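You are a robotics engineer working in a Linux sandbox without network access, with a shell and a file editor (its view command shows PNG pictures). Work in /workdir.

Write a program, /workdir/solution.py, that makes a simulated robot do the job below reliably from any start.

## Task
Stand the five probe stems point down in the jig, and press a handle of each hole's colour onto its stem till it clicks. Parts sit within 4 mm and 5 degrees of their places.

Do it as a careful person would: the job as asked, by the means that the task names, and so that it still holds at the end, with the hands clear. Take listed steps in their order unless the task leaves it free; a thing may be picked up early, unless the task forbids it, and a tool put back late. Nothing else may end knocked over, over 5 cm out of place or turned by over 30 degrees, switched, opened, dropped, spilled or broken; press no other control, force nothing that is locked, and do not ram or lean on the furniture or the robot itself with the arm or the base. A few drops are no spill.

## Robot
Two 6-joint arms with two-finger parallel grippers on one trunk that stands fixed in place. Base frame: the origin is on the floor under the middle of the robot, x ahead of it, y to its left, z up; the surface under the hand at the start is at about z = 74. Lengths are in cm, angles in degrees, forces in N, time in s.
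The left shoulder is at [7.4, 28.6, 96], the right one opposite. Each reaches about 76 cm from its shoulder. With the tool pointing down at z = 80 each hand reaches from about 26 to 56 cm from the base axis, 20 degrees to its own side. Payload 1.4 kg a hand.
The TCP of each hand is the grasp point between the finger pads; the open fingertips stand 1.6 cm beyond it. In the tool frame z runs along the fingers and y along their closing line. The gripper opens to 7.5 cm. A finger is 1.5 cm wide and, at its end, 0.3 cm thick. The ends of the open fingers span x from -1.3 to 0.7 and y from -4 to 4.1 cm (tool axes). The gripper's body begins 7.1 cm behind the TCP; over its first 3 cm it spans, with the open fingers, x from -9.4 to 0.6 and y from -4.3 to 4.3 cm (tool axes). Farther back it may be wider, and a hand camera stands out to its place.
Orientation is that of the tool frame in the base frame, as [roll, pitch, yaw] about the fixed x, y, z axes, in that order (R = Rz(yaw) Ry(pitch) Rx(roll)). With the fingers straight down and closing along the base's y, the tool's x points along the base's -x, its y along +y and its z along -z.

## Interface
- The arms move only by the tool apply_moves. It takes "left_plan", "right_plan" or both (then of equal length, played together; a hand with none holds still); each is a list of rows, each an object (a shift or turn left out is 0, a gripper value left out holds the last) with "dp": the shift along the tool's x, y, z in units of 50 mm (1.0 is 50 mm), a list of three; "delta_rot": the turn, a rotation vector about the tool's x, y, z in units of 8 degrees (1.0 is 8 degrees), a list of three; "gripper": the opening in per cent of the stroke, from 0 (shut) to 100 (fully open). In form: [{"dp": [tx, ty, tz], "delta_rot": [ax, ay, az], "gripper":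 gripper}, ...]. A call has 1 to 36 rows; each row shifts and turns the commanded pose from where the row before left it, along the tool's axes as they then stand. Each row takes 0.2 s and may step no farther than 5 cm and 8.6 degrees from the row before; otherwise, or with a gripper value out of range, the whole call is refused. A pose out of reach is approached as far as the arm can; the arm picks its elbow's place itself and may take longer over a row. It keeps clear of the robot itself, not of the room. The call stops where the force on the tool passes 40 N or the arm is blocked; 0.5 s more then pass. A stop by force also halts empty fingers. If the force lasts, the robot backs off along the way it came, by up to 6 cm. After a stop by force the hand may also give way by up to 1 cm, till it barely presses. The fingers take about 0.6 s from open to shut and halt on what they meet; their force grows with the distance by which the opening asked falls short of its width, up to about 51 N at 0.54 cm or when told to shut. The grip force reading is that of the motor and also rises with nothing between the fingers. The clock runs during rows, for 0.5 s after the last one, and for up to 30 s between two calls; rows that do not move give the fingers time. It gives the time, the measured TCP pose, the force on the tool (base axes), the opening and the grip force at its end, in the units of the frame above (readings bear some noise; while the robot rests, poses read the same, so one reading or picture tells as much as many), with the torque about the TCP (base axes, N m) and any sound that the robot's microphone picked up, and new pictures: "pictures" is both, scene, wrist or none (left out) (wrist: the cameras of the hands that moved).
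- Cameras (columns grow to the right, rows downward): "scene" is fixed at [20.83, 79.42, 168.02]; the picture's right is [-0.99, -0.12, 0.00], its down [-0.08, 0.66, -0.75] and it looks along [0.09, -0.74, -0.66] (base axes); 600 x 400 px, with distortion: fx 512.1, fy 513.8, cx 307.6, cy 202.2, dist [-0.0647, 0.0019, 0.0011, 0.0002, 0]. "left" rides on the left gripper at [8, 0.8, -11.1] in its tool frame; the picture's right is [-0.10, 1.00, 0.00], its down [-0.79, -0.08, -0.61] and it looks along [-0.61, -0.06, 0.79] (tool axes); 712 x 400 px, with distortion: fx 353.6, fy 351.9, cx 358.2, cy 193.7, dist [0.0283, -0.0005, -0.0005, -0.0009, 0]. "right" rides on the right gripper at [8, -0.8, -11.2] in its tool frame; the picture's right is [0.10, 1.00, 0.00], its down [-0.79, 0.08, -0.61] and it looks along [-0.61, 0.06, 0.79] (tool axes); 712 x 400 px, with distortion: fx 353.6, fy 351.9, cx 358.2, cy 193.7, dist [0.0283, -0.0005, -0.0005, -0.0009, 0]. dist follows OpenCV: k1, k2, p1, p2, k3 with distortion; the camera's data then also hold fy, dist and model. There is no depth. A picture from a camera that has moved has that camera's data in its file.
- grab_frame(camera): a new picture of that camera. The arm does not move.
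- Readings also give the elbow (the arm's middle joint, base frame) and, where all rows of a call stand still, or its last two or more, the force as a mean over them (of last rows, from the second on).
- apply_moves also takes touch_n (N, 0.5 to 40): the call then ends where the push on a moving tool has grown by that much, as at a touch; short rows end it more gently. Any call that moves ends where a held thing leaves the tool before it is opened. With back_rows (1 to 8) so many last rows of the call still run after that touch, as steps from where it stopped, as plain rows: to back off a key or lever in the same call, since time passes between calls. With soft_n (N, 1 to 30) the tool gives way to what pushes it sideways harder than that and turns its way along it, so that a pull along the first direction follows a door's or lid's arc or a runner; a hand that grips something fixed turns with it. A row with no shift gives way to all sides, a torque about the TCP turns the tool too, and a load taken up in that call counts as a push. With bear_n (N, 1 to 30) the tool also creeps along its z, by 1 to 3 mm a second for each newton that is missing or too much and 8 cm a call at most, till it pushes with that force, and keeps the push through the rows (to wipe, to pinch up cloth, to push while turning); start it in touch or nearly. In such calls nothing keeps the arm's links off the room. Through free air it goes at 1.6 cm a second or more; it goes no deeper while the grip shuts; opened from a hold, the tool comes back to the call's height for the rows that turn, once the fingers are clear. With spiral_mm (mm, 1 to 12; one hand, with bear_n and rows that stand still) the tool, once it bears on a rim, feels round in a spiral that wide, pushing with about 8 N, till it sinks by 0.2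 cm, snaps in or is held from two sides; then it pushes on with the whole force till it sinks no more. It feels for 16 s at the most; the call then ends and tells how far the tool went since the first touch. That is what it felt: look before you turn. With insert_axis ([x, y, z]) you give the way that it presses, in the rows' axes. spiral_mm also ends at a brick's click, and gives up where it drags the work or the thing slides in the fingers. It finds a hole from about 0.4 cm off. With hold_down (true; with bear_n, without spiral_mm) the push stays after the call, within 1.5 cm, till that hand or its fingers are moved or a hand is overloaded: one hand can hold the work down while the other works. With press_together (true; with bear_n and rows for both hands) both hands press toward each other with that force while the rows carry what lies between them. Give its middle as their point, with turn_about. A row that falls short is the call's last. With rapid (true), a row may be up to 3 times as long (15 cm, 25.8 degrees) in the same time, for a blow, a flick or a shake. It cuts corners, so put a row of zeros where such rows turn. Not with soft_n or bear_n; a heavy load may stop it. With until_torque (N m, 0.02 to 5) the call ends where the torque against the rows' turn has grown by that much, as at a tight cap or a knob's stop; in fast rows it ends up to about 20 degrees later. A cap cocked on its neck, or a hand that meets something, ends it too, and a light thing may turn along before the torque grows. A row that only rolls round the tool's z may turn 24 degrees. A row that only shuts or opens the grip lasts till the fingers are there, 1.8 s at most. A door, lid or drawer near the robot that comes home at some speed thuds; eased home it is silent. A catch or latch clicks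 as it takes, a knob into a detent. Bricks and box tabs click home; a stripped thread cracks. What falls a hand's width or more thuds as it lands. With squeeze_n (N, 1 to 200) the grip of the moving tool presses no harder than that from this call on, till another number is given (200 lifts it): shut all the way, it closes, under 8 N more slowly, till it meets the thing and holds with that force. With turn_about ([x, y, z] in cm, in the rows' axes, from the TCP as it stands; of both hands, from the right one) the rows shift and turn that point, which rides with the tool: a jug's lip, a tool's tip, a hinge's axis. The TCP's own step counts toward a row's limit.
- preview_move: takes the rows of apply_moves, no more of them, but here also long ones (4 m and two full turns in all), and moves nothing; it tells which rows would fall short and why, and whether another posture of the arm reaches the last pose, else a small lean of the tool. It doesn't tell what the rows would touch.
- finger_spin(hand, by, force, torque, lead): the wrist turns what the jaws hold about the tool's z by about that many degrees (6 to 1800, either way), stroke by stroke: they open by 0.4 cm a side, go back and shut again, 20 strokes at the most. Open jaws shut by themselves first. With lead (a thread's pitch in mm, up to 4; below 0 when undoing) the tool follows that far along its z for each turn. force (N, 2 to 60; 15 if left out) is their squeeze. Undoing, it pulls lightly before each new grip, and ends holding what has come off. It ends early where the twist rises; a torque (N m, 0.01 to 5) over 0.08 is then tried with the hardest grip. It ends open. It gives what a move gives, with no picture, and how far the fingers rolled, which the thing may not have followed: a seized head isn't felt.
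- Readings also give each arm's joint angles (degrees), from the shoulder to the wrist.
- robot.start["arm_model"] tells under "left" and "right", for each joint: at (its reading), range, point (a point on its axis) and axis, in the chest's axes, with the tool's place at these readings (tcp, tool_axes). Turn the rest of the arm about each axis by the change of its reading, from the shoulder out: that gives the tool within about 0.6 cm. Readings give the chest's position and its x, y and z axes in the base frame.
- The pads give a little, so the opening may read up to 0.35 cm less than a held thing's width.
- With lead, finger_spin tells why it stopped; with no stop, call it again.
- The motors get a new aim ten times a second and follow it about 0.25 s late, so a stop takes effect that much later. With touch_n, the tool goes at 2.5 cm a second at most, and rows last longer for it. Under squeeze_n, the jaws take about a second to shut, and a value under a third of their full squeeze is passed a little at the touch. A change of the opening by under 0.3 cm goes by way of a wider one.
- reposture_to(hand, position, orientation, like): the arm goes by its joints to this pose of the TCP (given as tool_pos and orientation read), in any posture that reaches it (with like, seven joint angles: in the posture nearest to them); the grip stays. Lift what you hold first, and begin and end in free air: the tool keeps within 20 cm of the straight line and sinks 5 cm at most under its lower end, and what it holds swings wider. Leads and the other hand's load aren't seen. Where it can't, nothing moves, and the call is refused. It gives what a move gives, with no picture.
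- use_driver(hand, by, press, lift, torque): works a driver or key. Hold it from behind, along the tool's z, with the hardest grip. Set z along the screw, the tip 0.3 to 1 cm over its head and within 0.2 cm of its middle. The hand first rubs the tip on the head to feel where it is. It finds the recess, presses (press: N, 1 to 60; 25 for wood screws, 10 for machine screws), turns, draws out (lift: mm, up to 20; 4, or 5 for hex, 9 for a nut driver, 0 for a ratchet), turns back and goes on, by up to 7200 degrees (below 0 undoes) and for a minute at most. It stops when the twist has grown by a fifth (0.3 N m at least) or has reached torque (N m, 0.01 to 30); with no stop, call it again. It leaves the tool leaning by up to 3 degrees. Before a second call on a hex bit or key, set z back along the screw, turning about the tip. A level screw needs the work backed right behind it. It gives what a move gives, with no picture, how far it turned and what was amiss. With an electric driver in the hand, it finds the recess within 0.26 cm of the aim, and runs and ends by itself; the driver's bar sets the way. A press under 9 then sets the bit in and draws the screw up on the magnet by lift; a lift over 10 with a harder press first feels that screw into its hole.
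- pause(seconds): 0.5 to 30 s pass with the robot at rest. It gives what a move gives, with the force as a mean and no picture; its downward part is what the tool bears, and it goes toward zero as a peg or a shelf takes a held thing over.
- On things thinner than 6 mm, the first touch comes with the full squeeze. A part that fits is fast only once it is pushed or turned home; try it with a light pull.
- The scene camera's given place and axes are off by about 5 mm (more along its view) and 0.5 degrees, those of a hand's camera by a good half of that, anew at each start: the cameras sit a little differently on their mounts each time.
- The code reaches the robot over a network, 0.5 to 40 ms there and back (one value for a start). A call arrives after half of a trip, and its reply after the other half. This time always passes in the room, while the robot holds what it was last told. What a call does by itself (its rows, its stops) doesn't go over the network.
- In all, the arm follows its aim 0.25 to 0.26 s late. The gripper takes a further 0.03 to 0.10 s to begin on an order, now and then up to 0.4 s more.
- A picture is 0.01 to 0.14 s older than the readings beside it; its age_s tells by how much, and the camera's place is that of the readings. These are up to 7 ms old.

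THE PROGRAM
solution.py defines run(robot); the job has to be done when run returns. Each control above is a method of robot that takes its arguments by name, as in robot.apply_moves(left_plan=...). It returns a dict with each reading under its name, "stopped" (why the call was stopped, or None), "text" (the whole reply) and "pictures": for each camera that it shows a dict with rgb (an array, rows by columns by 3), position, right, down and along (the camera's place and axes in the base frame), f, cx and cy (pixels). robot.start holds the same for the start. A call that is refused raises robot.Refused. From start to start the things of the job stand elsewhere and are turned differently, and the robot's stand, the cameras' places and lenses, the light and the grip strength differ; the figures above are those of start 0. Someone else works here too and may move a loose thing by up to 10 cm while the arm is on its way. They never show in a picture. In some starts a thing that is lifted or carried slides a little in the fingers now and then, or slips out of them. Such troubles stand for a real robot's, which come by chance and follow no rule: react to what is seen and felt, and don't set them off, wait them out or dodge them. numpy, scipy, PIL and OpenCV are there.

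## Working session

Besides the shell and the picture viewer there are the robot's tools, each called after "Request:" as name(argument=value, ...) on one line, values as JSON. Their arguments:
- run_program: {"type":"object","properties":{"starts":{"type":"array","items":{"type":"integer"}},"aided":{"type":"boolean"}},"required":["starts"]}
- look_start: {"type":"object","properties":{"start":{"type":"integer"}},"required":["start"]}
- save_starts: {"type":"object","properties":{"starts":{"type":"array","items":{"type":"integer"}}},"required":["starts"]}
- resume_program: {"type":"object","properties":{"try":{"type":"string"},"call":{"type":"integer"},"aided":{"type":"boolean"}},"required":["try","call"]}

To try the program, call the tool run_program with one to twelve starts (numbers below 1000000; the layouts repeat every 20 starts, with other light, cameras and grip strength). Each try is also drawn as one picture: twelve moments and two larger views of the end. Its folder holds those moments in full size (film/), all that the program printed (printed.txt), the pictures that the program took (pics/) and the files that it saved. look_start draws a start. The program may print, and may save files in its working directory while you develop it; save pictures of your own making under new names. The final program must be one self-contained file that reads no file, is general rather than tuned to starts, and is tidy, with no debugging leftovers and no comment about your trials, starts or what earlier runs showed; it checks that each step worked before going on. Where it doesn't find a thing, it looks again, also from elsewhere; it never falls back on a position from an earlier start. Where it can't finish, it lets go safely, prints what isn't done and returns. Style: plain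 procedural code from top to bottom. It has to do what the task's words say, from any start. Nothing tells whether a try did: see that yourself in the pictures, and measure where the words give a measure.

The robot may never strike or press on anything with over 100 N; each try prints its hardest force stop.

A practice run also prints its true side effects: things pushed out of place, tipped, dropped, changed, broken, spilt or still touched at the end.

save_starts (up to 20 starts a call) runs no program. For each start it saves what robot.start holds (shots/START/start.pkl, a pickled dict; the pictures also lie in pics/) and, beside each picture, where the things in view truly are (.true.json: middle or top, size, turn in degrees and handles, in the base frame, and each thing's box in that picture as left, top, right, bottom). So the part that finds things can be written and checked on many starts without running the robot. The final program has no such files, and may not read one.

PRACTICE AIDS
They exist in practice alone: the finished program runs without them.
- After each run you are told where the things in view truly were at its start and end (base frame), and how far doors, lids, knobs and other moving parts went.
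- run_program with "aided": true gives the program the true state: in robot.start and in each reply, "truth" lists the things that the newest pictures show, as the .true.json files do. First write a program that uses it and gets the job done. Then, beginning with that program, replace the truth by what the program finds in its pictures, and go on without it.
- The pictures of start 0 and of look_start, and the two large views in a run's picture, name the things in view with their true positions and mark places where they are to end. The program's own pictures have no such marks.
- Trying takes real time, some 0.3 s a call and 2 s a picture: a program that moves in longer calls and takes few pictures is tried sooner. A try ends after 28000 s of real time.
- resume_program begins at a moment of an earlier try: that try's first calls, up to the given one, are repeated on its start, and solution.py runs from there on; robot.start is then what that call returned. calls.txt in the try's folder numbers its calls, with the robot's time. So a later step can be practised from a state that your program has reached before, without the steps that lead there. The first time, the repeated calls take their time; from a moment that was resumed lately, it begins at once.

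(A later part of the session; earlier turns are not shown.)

```bash
cd /workdir && ls -la . src dev runs && cat build.sh && cat src/a_head.py src/b_kin.py src/c_move.py
```

```text
.:
total 92
drwxr-xr-x 10 agent agent  4096 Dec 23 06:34 .
drwxr-xr-x 22 root  root   4096 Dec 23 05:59 ..
drwxr-xr-x  2 agent agent  4096 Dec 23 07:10 __pycache__
-rwxr-xr-x  1 agent agent   109 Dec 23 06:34 build.sh
drwxr-xr-x  2 agent agent  4096 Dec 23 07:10 dev
drwxr-xr-x  2 agent agent  4096 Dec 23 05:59 pics
drwxr-xr-x 18 agent agent  4096 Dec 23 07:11 runs
drwxr-xr-x 22 agent agent  4096 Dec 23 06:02 shots
-rw-r--r--  1 agent agent 47706 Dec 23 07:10 solution.py
drwxr-xr-x  2 agent agent  4096 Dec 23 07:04 src
drwxr-xr-x  3 agent agent  4096 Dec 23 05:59 start0
drwxr-xr-x  2 agent agent  4096 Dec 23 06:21 v

dev:
total 49264
drwxr-xr-x  2 agent agent     4096 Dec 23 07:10 .
drwxr-xr-x 10 agent agent     4096 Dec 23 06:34 ..
-rw-r--r--  1 agent agent     2135 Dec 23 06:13 ba.py
-rw-r--r--  1 agent agent     5153 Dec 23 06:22 ba2.py
-rw-r--r--  1 agent agent 50230270 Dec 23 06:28 best0.pkl
-rw-r--r--  1 agent agent     1237 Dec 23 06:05 e1.py
-rw-r--r--  1 agent agent     1682 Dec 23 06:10 e2.py
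-rw-r--r--  1 agent agent     1449 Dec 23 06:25 e3.py
-rw-r--r--  1 agent agent      860 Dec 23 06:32 e4.py
-rw-r--r--  1 agent agent     5333 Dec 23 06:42 e5.py
-rw-r--r--  1 agent agent     4361 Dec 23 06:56 e6.py
-rw-r--r--  1 agent agent     1288 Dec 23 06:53 e7.py
-rw-r--r--  1 agent agent     2212 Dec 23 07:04 e8.py
-rw-r--r--  1 agent agent     2038 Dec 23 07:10 e9.py
-rw-r--r--  1 agent agent     1977 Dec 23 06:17 fit.py
-rw-r--r--  1 agent agent     3228 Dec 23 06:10 kin.py
-rw-r--r--  1 agent agent    52985 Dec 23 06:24 lay.pkl
-rw-r--r--  1 agent agent     1881 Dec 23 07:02 lib.py
-rw-r--r--  1 agent agent     1663 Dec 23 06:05 lib0.py
-rw-r--r--  1 agent agent      941 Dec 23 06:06 mont.py
-rw-r--r--  1 agent agent     2583 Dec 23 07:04 rec.py
-rw-r--r--  1 agent agent     2538 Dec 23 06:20 rings.py
-rw-r--r--  1 agent agent     2956 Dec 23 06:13 sfm.py
-rw-r--r--  1 agent agent      373 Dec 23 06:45 sh.py
-rw-r--r--  1 agent agent      554 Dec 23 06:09 t1.py
-rw-r--r--  1 agent agent      576 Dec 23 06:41 t10.py
-rw-r--r--  1 agent agent      752 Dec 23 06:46 t11.py
-rw-r--r--  1 agent agent     1609 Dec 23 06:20 t2.py
-rw-r--r--  1 agent agent     1671 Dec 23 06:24 t3.py
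-rw-r--r--  1 agent agent     1875 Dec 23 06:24 t4.py
-rw-r--r--  1 agent agent     2128 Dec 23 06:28 t5.py
-rw-r--r--  1 agent agent      973 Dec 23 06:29 t6.py
-rw-r--r--  1 agent agent      704 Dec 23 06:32 t7.py
-rw-r--r--  1 agent agent      490 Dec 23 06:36 t8.py
-rw-r--r--  1 agent agent      575 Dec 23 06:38 t9.py
-rw-r--r--  1 agent agent      299 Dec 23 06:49 tr.py
-rw-r--r--  1 agent agent     3391 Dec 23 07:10 x.py
-rw-r--r--  1 agent agent      453 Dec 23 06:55 zm.py

runs:
total 72
drwxr-xr-x 18 agent agent 4096 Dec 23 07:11 .
drwxr-xr-x 10 agent agent 4096 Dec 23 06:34 ..
drwxr-xr-x  3 agent agent 4096 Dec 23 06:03 002_start1
drwxr-xr-x  4 agent agent 4096 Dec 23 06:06 003_start0
drwxr-xr-x  4 agent agent 4096 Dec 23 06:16 004_start0
drwxr-xr-x  4 agent agent 4096 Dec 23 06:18 004_start5
drwxr-xr-x  4 agent agent 4096 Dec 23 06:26 005_start0
drwxr-xr-x  4 agent agent 4096 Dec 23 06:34 006_start0
drwxr-xr-x  4 agent agent 4096 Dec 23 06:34 006_start11
drwxr-xr-x  4 agent agent 4096 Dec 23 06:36 007_start0
drwxr-xr-x  4 agent agent 4096 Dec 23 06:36 007_start11
drwxr-xr-x  4 agent agent 4096 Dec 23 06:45 008_start0
drwxr-xr-x  4 agent agent 4096 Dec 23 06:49 009_start0
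drwxr-xr-x  4 agent agent 4096 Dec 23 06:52 010_start0
drwxr-xr-x  4 agent agent 4096 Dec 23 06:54 011_start0
drwxr-xr-x  4 agent agent 4096 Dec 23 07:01 012_start0
drwxr-xr-x  4 agent agent 4096 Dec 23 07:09 013_start0
drwxr-xr-x  4 agent agent 4096 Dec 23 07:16 014_start0

src:
total 60
drwxr-xr-x  2 agent agent 4096 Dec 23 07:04 .
drwxr-xr-x 10 agent agent 4096 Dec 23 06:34 ..
-rw-r--r--  1 agent agent 2130 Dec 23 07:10 a_head.py
-rw-r--r--  1 agent agent 5846 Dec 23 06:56 b_kin.py
-rw-r--r--  1 agent agent 5745 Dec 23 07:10 c_move.py
-rw-r--r--  1 agent agent 6578 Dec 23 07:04 d_cam.py
-rw-r--r--  1 agent agent 7674 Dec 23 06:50 e_cal.py
-rw-r--r--  1 agent agent 9859 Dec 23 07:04 f_see.py
-rw-r--r--  1 agent agent 1862 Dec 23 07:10 g_do.py
#!/bin/bash
cd /workdir; cat src/[a-y]_*.py dev/rec.py "$@" > solution.py; python3 -m py_compile solution.py
"""Stand five probe stems in the jig and press the matching handle onto each.

Lengths are in cm, angles in degrees. The arms first calibrate themselves on the jig's rings;
every part is then placed by comparing it with its seat in the hand cameras' pictures.
"""
import cv2
import numpy as np
from scipy.spatial.transform import Rotation

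UP = np.array([0.0, 0.0, 1.0])
SIDE = {'right': 1, 'left': -1}
OTHER = {'right': 'left', 'left': 'right'}
COLOURS = ('red', 'yellow', 'green', 'blue', 'black')

# The arm: link lengths, joint ranges, play in the gears and the tucked-in posture.
SHOULDER, UPPER_ARM, FOREARM, ELBOW_BEND, WRIST, HAND, CRANK = 2.0, 26.4, 25.23, 13.75, 7.4, 16.62, 4.42
JOINT_RANGE = np.array([[-148, -30, 30, -88, 2, -118], [173, 118, 172, 88, 178, 118]], float)
PLAY = np.array([0.13, 0.05, 0.0, 0.06, 0.08, 0.06])
STIFFNESS = np.radians([80, 80, 80, 10, 10, 10])
FRICTION = np.array([0.3, 0.75, 0.5, 0.7, 0.35, 0.4])
TUCKED = np.array([8.0, -17.0, 115.0, 82.0, 90.0, 0.0])

# What is calibrated for each arm: six joint offsets, the sag of four joints, the camera's mount.
CAL_USUAL = np.array([0] * 6 + [0.6, 0.4, 0.8, 2.0] + [0] * 6, float)
CAL_SPREAD = np.array([1.5, 1, 1, 2, 2, 2.5] + [0.3, 0.3, 0.4, 0.6] + [0.3] * 6)

# The parts.
TABLE_Z, JIG_Z, HOLE_PITCH, HOLE_DEPTH, RING_RADII = 74.0, 79.4, 4.8, 4.45, (0.72, 1.28)
STEM_LENGTH, STEM_RADIUS, TANG_LENGTH, STEM_REST_Z = 19.9, 0.2, 2.1, 76.6
HANDLE_LENGTH, HANDLE_RADIUS, HANDLE_REST_Z = 6.6, 0.9, 75.7
STEM_OUTLINE = np.array([[0, 1.5, STEM_LENGTH], [0.04, STEM_RADIUS, STEM_RADIUS]])
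HANDLE_OUTLINE = np.array([[0, 0.15, 0.6, 0.9, 2.0, 3.8, 6.0, HANDLE_LENGTH], [0.85, 0.98, 0.98, 0.77, 0.78, 0.9, 0.9, 0.6]])

# Boxes that the arms keep out of, around the jig's middle: (back, right, front, left, top).
KEEP_OUT = np.array([[-30, -45, 60, 80, 77], [-2.5, -14.5, 2.5, 14.5, JIG_Z], [-6, 21, 4, 70, 85],
                     [7, -45, 60, 80, 82], [11, -45, 60, 80, 92], [15, -45, 60, 80, 102], [-20, -99, 60, -42.5, 126]])
BODY = np.array([-40, -99, 15, 99, 85])

arms = {}
world = {}


class Stuck(Exception):
    """A step could not be done."""


# ---------------------------------------------------------------- geometry

def unit(v):
    v = np.asarray(v, float)
    return v / np.linalg.norm(v, axis=-1, keepdims=True)


def heading(degrees):
    a = np.radians(degrees)
    return np.stack([np.cos(a), np.sin(a), 0 * a], -1)


def mix(a, b, degrees):
    """Direction a turned towards the perpendicular direction b."""
    t = np.radians(degrees)[..., None]
    return np.cos(t) * a + np.sin(t) * b


def turn(rotvec):
    return Rotation.from_rotvec(rotvec, degrees=True).as_matrix()


def turn_vector(R):
    return Rotation.from_matrix(R).as_rotvec(degrees=True)


def frame(z, x):
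    z = unit(z)
    x = unit(x - z * np.sum(x * z, -1, keepdims=True))
    return np.stack([x, np.cross(z, x), z], -1)


def chain(hand, q):
    """TCP, tool axes, joint places and joint axes for joint angles q (any leading shape)."""
    s = SIDE[hand]
    ahead = heading(s * q[..., 0])
    across = np.cross(UP, ahead)
    pitch = q[..., 1] + q[..., 2] + q[..., 3]
    shoulder = np.array([6, -30 * s, 96]) + SHOULDER * ahead
    elbow = shoulder + UPPER_ARM * mix(UP, ahead, q[..., 1])
    wrist = elbow + FOREARM * mix(UP, ahead, q[..., 1] + q[..., 2] - ELBOW_BEND)
    cross = wrist + WRIST * mix(UP, ahead, pitch)
    z = mix(mix(UP, ahead, pitch), across, s * (90 - q[..., 4]))
    under = mix(UP, ahead, pitch + 90)
    x = mix(under, np.cross(z, under), s * q[..., 5])
    return (cross + HAND * z + CRANK * x, np.stack([x, np.cross(z, x), z], -1),
            np.stack([shoulder, elbow, wrist, cross], -2), np.stack([across, across, across, s * under], -2))


def fk(hand, q):
    return chain(hand, q)[:2]


def ik(hand, p, R):
    """Joint angles for a tool pose; NaN where it lies too far away."""
    s = SIDE[hand]
    x, z = R[..., 0], R[..., 2]
    cross = p - HAND * z - CRANK * x - [6, -30 * s, 96]
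    swing = np.degrees(np.arctan2(cross[..., 1], cross[..., 0]))
    ahead = heading(swing)
    pitch = (np.degrees(np.arctan2(np.sum(z * ahead, -1), z[..., 2])) + 45) % 360 - 45
    yaw = np.degrees(np.arcsin(np.clip(np.sum(z * np.cross(UP, ahead), -1), -1, 1)))
    under = mix(UP, ahead, pitch + 90)
    roll = np.degrees(np.arctan2(np.sum(np.cross(under, x) * z, -1), np.sum(under * x, -1)))
    wrist = cross - WRIST * mix(UP, ahead, pitch)
    out, high = np.sum(wrist * ahead, -1) - SHOULDER, wrist[..., 2]
    cos = (out ** 2 + high ** 2 - UPPER_ARM ** 2 - FOREARM ** 2) / (2 * UPPER_ARM * FOREARM)
    bend = np.arccos(np.where(abs(cos) < 1, cos, np.nan))
    lift = np.degrees(np.arctan2(out, high) - np.arctan2(FOREARM * np.sin(bend), UPPER_ARM + FOREARM * np.cos(bend)))
    elbow = np.degrees(bend) + ELBOW_BEND
    return np.stack([s * swing, lift, elbow, pitch - lift - elbow, 90 - s * yaw, s * roll], -1)


def joint_margin(q):
    return np.nan_to_num(np.minimum(q - JOINT_RANGE[0], JOINT_RANGE[1] - q).min(-1), nan=-99)


def joint_error(hand, q, cal):
    """How far the links stand from the motors' readings: fixed offsets and sag under the hand's weight."""
    p, R, places, axes = chain(hand, q)
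    lever = (p + R @ [-CRANK, 0, -12])[..., None, :] - places
    load = -np.cross(axes, lever)[..., 2] / 30
    sag = cal[..., 6:10] * load
    return cal[..., :6] + np.pad(sag, [(0, 0)] * (sag.ndim - 1) + [(1, 1)])


def motor_angles(hand, p, R):
    """The readings at which the tool truly has this pose."""
    links = ik(hand, np.asarray(p, float), R)
    return links - joint_error(hand, links - arms[hand]['cal'][:6], arms[hand]['cal'])


def link_angles(hand, q):
    return q + joint_error(hand, q, arms[hand]['cal'])


def tool_pose(hand):
    """Where the tool truly is."""
    arm = arms[hand]
    return fk(hand, link_angles(hand, arm['q']) + arm['play'])


def balls(hand, q):
    """Balls (centres, radii) that cover the arm, the hand and what it holds."""
    arm = arms[hand]
    p, R, places, axes = chain(hand, link_angles(hand, q))
    half = arm['gap'] / 2
    own = [(x, s * (half + y), z, r) for s in (1, -1) for x, y, z, r in
           ((-0.3, 0.1, 0.6, 1.1), (-0.8, 0.5, -2, 1.6), (-1, 1, -5, 2), (-4, 0.5, -4.5, 2), (-1.3, 1, -8, 2.3), (-7.4, 0.5, -8.3, 2.2))]
    own += [(-1.5, 2.3, -8.7, 2.3), (-1.5, -2.3, -8.7, 2.3), (-7.3, 2.3, -8.7, 2.3), (-7.3, -2.3, -8.7, 2.3),
            (-CRANK, 0, -12.5, 3.4), (-CRANK, 0, -17, 3.6), (3.5, 0, -11.7, 1.5), (8.6, 0, -12, 2.0)]
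    if arm['holds']:
        part = arm['holds']
        own += [(*(part['end'] + k * part['axis']), part['radius'] + 0.2) for k in np.arange(0, part['length'] + 1, 1.6)]
    own = np.array(own)
    elbow, wrist, cross = (places[..., k, :] for k in (1, 2, 3))
    limbs = [elbow + k * (wrist - elbow) for k in (0, 0.25, 0.5, 0.75, 1)] + [cross - SIDE[hand] * 4.5 * axes[..., 3, :]]
    centres = np.concatenate([p[..., None, :] + own[:, :3] @ np.swapaxes(R, -1, -2), np.stack(limbs, -2)], -2)
    return centres, np.r_[own[:, 3], 5, 4, 4, 4, 4.2, 3.6]


def clearance(hand, q, other_q=None):
    """The least distance of the arm from the bench, the standing probes and the other arm."""
    centres, radii = balls(hand, q)
    boxes = np.vstack([BODY, KEEP_OUT + np.r_[world['jig'][:2], world['jig'][:2], 0]])
    for hole in world['holes']:
        if hole['top']:
            wide = HANDLE_RADIUS + 0.3 if hole['capped'] else 0.5
            boxes = np.vstack([boxes, np.r_[hole['at'][:2] - wide, hole['at'][:2] + wide, hole['top']]])
    c = centres[..., None, :]
    outside = np.maximum(np.maximum(np.c_[boxes[:, :2], 0 * boxes[:, 0]] - c, c - boxes[:, 2:]), 0)
    room = np.linalg.norm(outside, axis=-1).min(-1)
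    others, sizes = balls(OTHER[hand], arms[OTHER[hand]]['q'] if other_q is None else other_q)
    apart = (np.linalg.norm(c - others, axis=-1) - sizes - 1.5).min(-1)
    return np.nan_to_num((np.minimum(room, apart) - radii).min(-1), nan=-99)


# ---------------------------------------------------------------- moving

def take_readings(reply):
    for hand, arm in arms.items():
        R = Rotation.from_euler('xyz', reply[hand + '_orientation'], degrees=True).as_matrix()
        q = ik(hand, np.array(reply[hand + '_tool_pos'], float), R)
        if np.isnan(q).any():
            q = np.delete(reply[hand + '_joint angles'], 2)
        arm['play'] = np.clip(arm['play'] - (q - arm.get('q', q)), -PLAY, PLAY)
        arm.update(q=q, gap=reply[hand + '_finger_gap'], force=np.array(reply[hand + '_ft_force']))
    return reply


def send(hand, postures, rest=1, gap=None, **options):
    """Play motor angles as rows, one posture a row, with some rows at rest behind them."""
    arm = arms[hand]
    p, R = fk(hand, np.vstack([arm['aim'], *postures]))
    rows = [{'dp': (R[k].T @ (p[k + 1] - p[k]) / 5).tolist(), 'delta_rot': (turn_vector(R[k].T @ R[k + 1]) / 8).tolist()}
            for k in range(len(postures))] + [{'dp': [0, 0, 0]} for _ in range(rest)]
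    if gap is not None:
        rows[0]['gripper'] = float(np.clip(gap / 7.5 * 100, 0, 100))
    for first in range(0, len(rows), 36):
        reply = take_readings(world['robot'].apply_moves(**{hand + '_plan': rows[first:first + 36]}, **options))
        if reply['stopped']:
            arm['aim'] = arm['q']
            return reply
    if len(postures):
        arm['aim'] = postures[-1]
    return reply


def between(hand, start, end, step=3.0):
    """Postures from start to end, close enough together for one row each."""
    p, R = fk(hand, np.linspace(start, end, 21))
    turns = np.linalg.norm(turn_vector(np.swapaxes(R[:-1], 1, 2) @ R[1:]), axis=1)
    longest = max(np.linalg.norm(np.diff(p, axis=0), axis=1).max() / step, turns.max() / (2.4 * step))
    return np.linspace(start, end, int(20 * longest) + 2)[1:]


def route(hand, start, goal):
    """Corners of a free way from one posture to another."""
    def free(a, b):
        path = np.linspace(a, b, int(abs(b - a).max() / 2.5) + 2)
        from_ends = np.minimum(abs(path - start).max(1) / 8 + at_ends[0], abs(path - goal).max(1) / 8 + at_ends[1])
        return (clearance(hand, path) >= np.minimum(2.0, from_ends - 0.3)).all()

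    at_ends = clearance(hand, np.array([start, goal]))
    if free(start, goal):
        return [goal]
    rng = np.random.default_rng(0)
    vias = start + rng.uniform(0, 1, (900, 1)) * (goal - start) + rng.normal(size=(900, 6)) * rng.uniform(3, 30, (900, 1))
    vias = vias[(joint_margin(vias) > 5) & (clearance(hand, vias) > 2.5)]
    vias = vias[np.argsort(np.linalg.norm(vias - start, axis=1) + np.linalg.norm(vias - goal, axis=1))][:150]
    leaving, arriving = [], []
    for via in vias:
        out, home = free(start, via), free(via, goal)
        if out and home:
            return [via, goal]
        leaving += [via] * int(out)
        arriving += [via] * int(home)
    for first in leaving[:10]:
        for second in arriving[:10]:
            if free(first, second):
                return [first, second, goal]
    raise Stuck('no free way for the %s arm' % hand)


def travel(hand, goal, checked=True):
    """Go to a posture through free air."""
    arm = arms[hand]
    for _ in range(3):
        corners = [arm['aim']] + (route(hand, arm['q'], goal) if checked else [goal])
        reply = send(hand, np.vstack([between(hand, a, b) for a, b in zip(corners, corners[1:])]), 2)
        if abs(arm['q'] - goal).max() < 4 and not reply['stopped']:
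            return
        send(hand, [], 3)
    raise Stuck('the %s arm does not get where it is sent' % hand)


def glide(hand, p, R, step=1.0, load=None):
    """Go straight to a true pose, keeping the lead that the command has over the soft arm.

    In free air the lead is made to overcome the joints' friction; in touch, load is added to it.
    """
    arm = arms[hand]
    p0, R0 = tool_pose(hand)
    spin = turn_vector(R0.T @ R)
    n = int(max(np.linalg.norm(p - p0) / step, np.linalg.norm(spin) / (2 * step))) + 1
    share = np.arange(1, n + 1)[:, None] / n
    path = motor_angles(hand, p0 + share * (p - p0), R0 @ turn(share * spin))
    lead = arm['aim'] - arm['q']
    if load is None:
        wanted = path[-1] - arm['q'] - arm['play']
        way = np.sign(wanted) * (abs(wanted) > 0.12)
        lead = np.clip(np.where(way, way * np.maximum(way * lead, FRICTION), lead), -2.5, 2.5)
    else:
        lead = lead + load
    path += lead - arm['play']
    if joint_margin(path).min() < 0:
        raise Stuck('a pose is out of reach of the %s arm' % hand)
    return send(hand, np.vstack([between(hand, arm['aim'], path[0], 1.5), path[1:]]))


def settle(hand, p, R, within=0.1, point=np.zeros(3), tries=10):
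    """Bring the tool to a true pose, nudging the command till a point of the tool is near enough."""
    for _ in range(tries):
        p0, R0 = tool_pose(hand)
        miss = (p + R @ point - p0 - R0 @ point) * [1, 1, 0.6]
        if np.linalg.norm(miss) < within and np.linalg.norm(turn_vector(R0.T @ R)) < 0.5 + 4 * within:
            return True
        if glide(hand, p, R)['stopped']:
            break
    return False


def lead_for(hand, force, point):
    """The lead of the command that makes the soft joints push with this force at a point of the tool."""
    p, R = fk(hand, arms[hand]['q'] + np.vstack([np.zeros(6), 0.01 * np.eye(6)]))
    places = (p + R @ point) / 100
    return (places[1:] - places[0]) @ force / np.radians(0.01) / STIFFNESS


def relax(hand):
    """Take the command back to where the arm stands, so that it stops pushing."""
    return send(hand, between(hand, arms[hand]['aim'], arms[hand]['q'], 1.0))


def set_gap(hand, gap, **options):
    return send(hand, [], 3, gap, **options)
```

```bash
cd /workdir && cat src/d_cam.py src/e_cal.py
```

```text
# ---------------------------------------------------------------- cameras

def camera_pose(shot, cal):
    """The true place and axes of a hand camera for one calibration or a stack of them."""
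    hand, q = shot['hand'], shot['q']
    p0, R0 = fk(hand, q)
    p, R = fk(hand, q + shot['play'] + joint_error(hand, q, cal))
    mount = R0.T @ (shot['read_at'] - p0) + cal[..., 10:13]
    return p + (R @ mount[..., None])[..., 0], R @ turn(cal[..., 13:16]) @ R0.T @ shot['read_axes']


def look(hand):
    """A picture from a hand's camera, with the camera's true pose and a mask of what the hand leaves free."""
    picture = world['robot'].grab_frame(camera=hand)['pictures'][hand]
    arm = arms[hand]
    shot = {'hand': hand, 'q': arm['q'], 'play': arm['play'], 'gap': arm['gap'], 'rgb': picture['rgb'].astype(np.float32),
            'focal': np.array([picture['f'], picture['fy']]), 'centre': np.array([picture['cx'], picture['cy']]),
            'dist': np.array(picture['dist'], float), 'read_at': np.array(picture['position'], float),
            'read_axes': np.column_stack([picture['right'], picture['down'], picture['along']])}
    shot['at'], shot['axes'] = camera_pose(shot, arm['cal'])
    shot['free'] = np.ones(shot['rgb'].shape[:2], np.float32)
    for owner in (hand, OTHER[hand]):
        p, R = tool_pose(owner)
        for corners in hand_hulls(arms[owner]['gap']):
            hide(shot, p + corners @ R.T)
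        if owner == hand:
            shot['free'][-30:] = 0
            arm['view'] = dict(shot, free=shot['free'].copy(), mount=(R.T @ (shot['at'] - p), R.T @ shot['axes']))
    shot['white'] = np.percentile(shot['rgb'].max(-1)[arm['view']['free'] > 0], 80)
    return shot


def hide(shot, corners):
    """Mask what a convex body covers in a picture."""
    if ((corners - shot['at']) @ shot['axes'][:, 2]).min() > 1:
        hull = cv2.convexHull(project(shot, corners).round().astype(np.int32))
        cv2.fillConvexPoly(shot['free'], hull, 0)
        cv2.polylines(shot['free'], [hull], True, 0, 6)


def hand_hulls(gap):
    """Corners of the two fingers and of the gripper's body, in the tool's frame."""
    finger = np.array([(0.8, 0, 1.7), (0.8, 0.4, 1.7), (-1.3, 0, 1.7), (-1.3, 0.4, 1.7), (0.9, 2.9, -6.5), (0.9, 0, -7.1),
                       (-9.4, 0, -7.1), (0.9, 2.9, -7.5)]) + [0, gap / 2, 0]
    body = np.array([(x, y, z) for x in (0.9, -9.4) for y in (-5.2, 5.2) for z in (-6.7, -7.5)])
    return finger, finger * [1, -1, 1], body


def project(shot, points, pose=None):
    at, axes = pose or (shot['at'], shot['axes'])
    c = (points - at) @ axes
    x, y = (np.clip(c[..., k] / np.maximum(c[..., 2], 0.1), -2, 2) for k in (0, 1))
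    k1, k2, p1, p2, k3 = shot['dist']
    r2 = x * x + y * y
    radial = 1 + r2 * (k1 + r2 * (k2 + r2 * k3))
    bent = [x * radial + 2 * p1 * x * y + p2 * (r2 + 2 * x * x), y * radial + 2 * p2 * x * y + p1 * (r2 + 2 * y * y)]
    return np.stack(bent, -1) * shot['focal'] + shot['centre']


def sample(shot, points):
    """Colours at a grid of points in space, and whether the camera sees them past its own hand."""
    uv = project(shot, points).astype(np.float32)
    flat = uv.reshape(-1, uv.shape[-2], 2)
    colours = cv2.remap(shot['rgb'], flat, None, cv2.INTER_LINEAR, borderMode=cv2.BORDER_REPLICATE)
    seen = cv2.remap(shot['free'], flat, None, cv2.INTER_NEAREST)
    return colours.reshape(points.shape), seen.reshape(points.shape[:-1]) > 0


def plan_grid(middle, half_x, half_y, cell):
    """Points of a level grid, by x and y."""
    x, y = np.meshgrid(np.arange(-half_x, half_x + cell / 2, cell), np.arange(-half_y, half_y + cell / 2, cell), indexing='ij')
    return np.stack([x, y, 0 * x], -1) + middle


def peaks(score, least, apart):
    """Indices of the local maxima of a map, best first."""
    found = np.argwhere((score >= cv2.dilate(score, np.ones((apart, apart), np.uint8))) & (score > least))
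    return found[np.argsort(-score[tuple(found.T)])]


def vertex(before, top, after):
    """Offset of a parabola's top from the middle one of three samples."""
    return np.clip((after - before) / (2 * np.maximum(2 * top - before - after, 1e-6)), -1, 1)


def viewing_poses(hand, target, headings, dips, distances, rolls=(0,), aside=20):
    """Reachable, free postures in which the camera sees the target `aside` degrees off the fingers' direction."""
    choice = np.stack(np.meshgrid(headings, dips, distances, rolls, indexing='ij'), -1).reshape(-1, 4).astype(float)
    sight = mix(heading(choice[:, 0]), -UP, choice[:, 1])
    below = mix(heading(choice[:, 0]), -UP, choice[:, 1] + 90)
    below = mix(below, np.cross(sight, below), choice[:, 3])
    R = frame(mix(sight, below, np.float64(aside)), below)
    q = motor_angles(hand, target - choice[:, 2:3] * sight - R @ [8, 0, -11.1], R)
    good = joint_margin(q) > 5
    good[good] = clearance(hand, q[good]) > 2.5
    return q[good], choice[good]


def watching_postures(hand, points, sight, partner):
    """Postures from which the camera sees these points past both hands, best first.

    sight is the heading to look along; partner is the posture of the other arm.
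    """
    found = [viewing_poses(hand, points.mean(0), sight + np.arange(-40, 41, 10), (22, 30, 38, 46), (20, 24, 28, 33), np.arange(-105, 106, 15), aside)
             for aside in (16, 22, 36)]
    q, choice = (np.vstack(column) for column in zip(*found))
    free = clearance(hand, q, partner) > 2.5
    q, choice = q[free], choice[free]
    if not len(q):
        raise Stuck('the %s hand cannot watch the work' % hand)
    view = arms[hand]['view']
    p, R = fk(hand, link_angles(hand, q))
    at = (p + R @ view['mount'][0])[:, None]
    uv = project(view, points, (at, R @ view['mount'][1])).astype(np.float32)
    seen = cv2.remap(cv2.erode(view['free'], np.ones((25, 25)), borderValue=0), uv, None, cv2.INTER_NEAREST)
    centres, radii = balls(OTHER[hand], partner)
    rays = (points - at)[:, :, None]
    nearest = np.clip(np.sum((centres - at[:, None]) * rays, -1) / np.sum(rays ** 2, -1), 0, 1)[..., None] * rays + at[:, None]
    seen *= (np.linalg.norm(nearest - centres, axis=-1) > radii - 0.5).all(-1, where=radii > HANDLE_RADIUS + 0.6)
    cost = (40 * (1 - seen.mean(1)) + abs(choice[:, 0] - sight) / 5 + abs(choice[:, 1] - 38) / 3 + choice[:, 2] / 2
            + abs(q - arms[hand]['q']).max(1) / 30 + np.maximum(15 - joint_margin(q), 0) / 2)
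    order = np.argsort(cost)
    print('   watch', hand, len(q), choice[order[0]], seen.mean(1)[order[0]], q[order[0]])  #D
    return q[order], choice[order]


# ---------------------------------------------------------------- the jig and the calibration

def colour_name(rgb):
    """Name of a colour given as a share of white."""
    if np.ptp(rgb) < 0.13:
        return 'black'
    hue = np.degrees(np.arctan2(np.sqrt(3) * (rgb[1] - rgb[2]), 2 * rgb[0] - rgb[1] - rgb[2]))
    return COLOURS[int(np.argmin(abs((hue - np.array([0, 47, 135, 215]) + 180) % 360 - 180)))]


def find_rings(shot, middle, half_x, half_y):
    """Coloured rings at the height of the jig's top, as (colour, place)."""
    cell = 0.08
    grid = plan_grid(np.r_[middle[:2], JIG_Z], half_x, half_y, cell)
    view, seen = sample(shot, grid)
    radius = np.linalg.norm(plan_grid(np.zeros(3), 1.6, 1.6, cell), axis=-1)
    window = ((radius > 0.55) & (radius < 1.6)).astype(np.float32)
    band = np.clip(0.5 + np.minimum(radius - RING_RADII[0], RING_RADII[1] - radius) / 0.2, 0, 1)
    pattern = (window * (np.average(band, weights=window) - band)).astype(np.float32)
    low = view.min(-1) / 255
    spread = cv2.filter2D(low * low, -1, window) - cv2.filter2D(low, -1, window) ** 2 / window.sum()
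    score = cv2.filter2D(low, -1, pattern) / np.linalg.norm(pattern) / np.sqrt(np.maximum(spread, 0) + 0.02 ** 2 * window.sum())
    whole = cv2.erode(seen.astype(np.uint8), (radius < 1.55).astype(np.uint8), borderValue=0) > 0
    whole[:21], whole[-21:], whole[:, :21], whole[:, -21:] = False, False, False, False
    rings = []
    for i, j in peaks(score, 0.6, 21):
        if whole[i, j]:
            patch = view[i - 20:i + 21, j - 20:j + 21]
            white = np.median(patch[(radius > 1.45) & (radius < 1.7)], axis=0)
            shift = [vertex(*score[i - 1:i + 2, j]), vertex(*score[i, j - 1:j + 2]), 0]
            rings.append((colour_name(np.median(patch[band > 0.9], axis=0) / np.maximum(white, 1)), grid[i, j] + cell * np.array(shift)))
    return rings


def find_jig():
    """Look over the bench till five rings of different colours show in an even row."""
    for hand, x, y in (('right', 50, -5), ('right', 55, -12), ('right', 45, 2), ('left', 50, 0), ('left', 55, 12), ('right', 45, -20)):
        sight = unit([0.62, -0.05 * SIDE[hand], -0.78])
        R = frame(mix(sight, np.cross(np.cross(UP, sight), sight), np.float64(20)), -heading(0.0))
        goal = motor_angles(hand, np.array([x, y, JIG_Z]) - 36 * sight - R @ [8, 0, -11.1], R)
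        if joint_margin(goal) < 2:
            continue
        travel(hand, goal, checked=False)
        shot = look(hand)
        rings = find_rings(shot, np.array([x, y]), 16, 32)
        for _, first in rings:
            for _, last in rings:
                if abs(np.linalg.norm(last - first) / (4 * HOLE_PITCH) - 1) < 0.15 and last[1] > first[1]:
                    row = [min(rings, key=lambda ring: np.linalg.norm(ring[1] - at)) for at in np.linspace(first, last, 5)]
                    even = np.linalg.norm(np.array([at for _, at in row]) - np.linspace(first, last, 5), axis=1).max() < 0.6
                    if even and sorted(name for name, _ in row) == sorted(COLOURS):
                        world['jig'] = np.r_[(first + last) / 2, np.degrees(np.arctan2(*(last - first)[1::-1]))]
                        world['holes'] = [{'colour': name, 'at': at, 'top': None, 'capped': False} for name, at in row]
                        note_rings(shot, row)
                        return hand
        travel(hand, TUCKED, checked=False)
    raise Stuck('the jig is not to be seen')


def hole_places(jig):
    return jig[..., None, :3] + HOLE_PITCH * np.arange(-2, 3)[:, None] * heading(jig[..., None, 3])


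def note_rings(shot, rings):
    """Keep those rings of a picture that fit the jig as a group, and calibrate anew."""
    index = {hole['colour']: k for k, hole in enumerate(world['holes'])}
    off = np.array([at - world['holes'][index[name]]['at'] for name, at in rings]).reshape(-1, 3)
    apart = np.linalg.norm(off[:, None] - off, axis=-1)
    if len(rings) > 1:
        group = apart[np.argmax((apart < 1.6).sum(1))] < 1.6
        chosen = {index[name]: at for (name, at), good in list(zip(rings, group))[::-1] if good}
        if len(chosen) > 1:
            record = {key: value for key, value in shot.items() if key not in ('rgb', 'free')}
            world['sightings'].append((record, list(chosen), project(shot, np.array(list(chosen.values())))))
            calibrate()


def calibrate():
    """Fit both arms' errors and the jig's place to all sightings of the rings."""
    n = len(CAL_USUAL)
    usual = np.r_[CAL_USUAL, CAL_USUAL, world['jig'][:2], JIG_Z, world['jig'][3]]
    spread = np.r_[CAL_SPREAD, CAL_SPREAD, 10, 10, 0.08, 20]
    x = np.r_[arms['right']['cal'], arms['left']['cal'], world['jig']]
    nudges = np.vstack([np.zeros(n + 4), 1e-3 * np.eye(n + 4)])
    for round_ in range(4):
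        H, g = np.diag(spread ** -2.0), (usual - x) / spread ** 2
        for shot, which, pixels in world['sightings']:
            used = np.r_[np.arange(n) + n * (shot['hand'] == 'left'), 2 * n:2 * n + 4]
            trial = x[used] + nudges
            at, axes = camera_pose(shot, trial[:, :n])
            uv = project(shot, hole_places(trial[:, n:])[:, which], (at[:, None], axes)).reshape(len(trial), -1)
            J, miss = (uv[1:] - uv[0]).T / 1e-3, pixels.ravel() - uv[0]
            weight = np.linalg.inv(0.06 ** 2 * J[:, :6] @ J[:, :6].T + 0.2 ** 2 * np.eye(len(miss)))
            if round_ > 1:
                weight /= 1 + miss @ weight @ miss / (4 * len(miss))
            H[np.ix_(used, used)] += J.T @ weight @ J
            g[used] += J.T @ weight @ miss
        x = x + np.linalg.solve(H, g)
    arms['right']['cal'], arms['left']['cal'], world['jig'] = x[:n], x[n:2 * n], x[2 * n:]
    for hole, at in zip(world['holes'], hole_places(world['jig'])):
        hole['at'] = at


def survey_jig(hand, count=12):
    """Show the rings to a hand's camera from postures as unlike each other as can be."""
    headings = -SIDE[hand] * np.arange(-90, 51, 14)
    options = np.vstack([viewing_poses(hand, hole['at'], headings, (30, 42, 55, 68, 80), (20, 26, 33), np.arange(-90, 91, 30))[0]
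                         for hole in world['holes'][1:4]])
    options = options[(clearance(hand, options) > 4.5) & (abs(options[:, 4] - 90) < 55)]
    if len(options) < count:
        raise Stuck('the %s hand cannot look at the jig' % hand)
    chosen = [options[np.argmin(np.linalg.norm(options - np.median(options, axis=0), axis=1))]]
    while len(chosen) < count:
        unlike = np.linalg.norm((options[:, None] - np.array(chosen)) * [1.5, 1.5, 1, 1, 1.3, 0.6], axis=-1).min(1)
        chosen.append(options[np.argmax(unlike)])
    goal = chosen.pop(0)
    while goal is not None:
        travel(hand, goal)
        shot = look(hand)
        note_rings(shot, find_rings(shot, world['jig'], 9, 18))
        goal = chosen.pop(int(np.argmin([abs(q - goal).max() for q in chosen]))) if chosen else None
    if sum(shot['hand'] == hand for shot, _, _ in world['sightings']) < count // 2:
        raise Stuck('the %s camera sees too little of the jig' % hand)


def begin(robot):
    """Tuck the arms in, find the jig and calibrate both arms on it."""
    world.update(robot=robot, holes=[], sightings=[])
    for hand in SIDE:
        arms[hand] = {'cal': CAL_USUAL.copy(), 'play': np.zeros(6), 'holds': None}
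    take_readings(robot.start)
    for hand in ('left', 'right'):
        arms[hand]['aim'] = arms[hand]['q']
        travel(hand, np.r_[arms[hand]['q'][0], TUCKED[1:]], checked=False)
        travel(hand, TUCKED, checked=False)
    first = find_jig()
    for hand in (first, OTHER[first]):
        survey_jig(hand)
        travel(hand, TUCKED)
```

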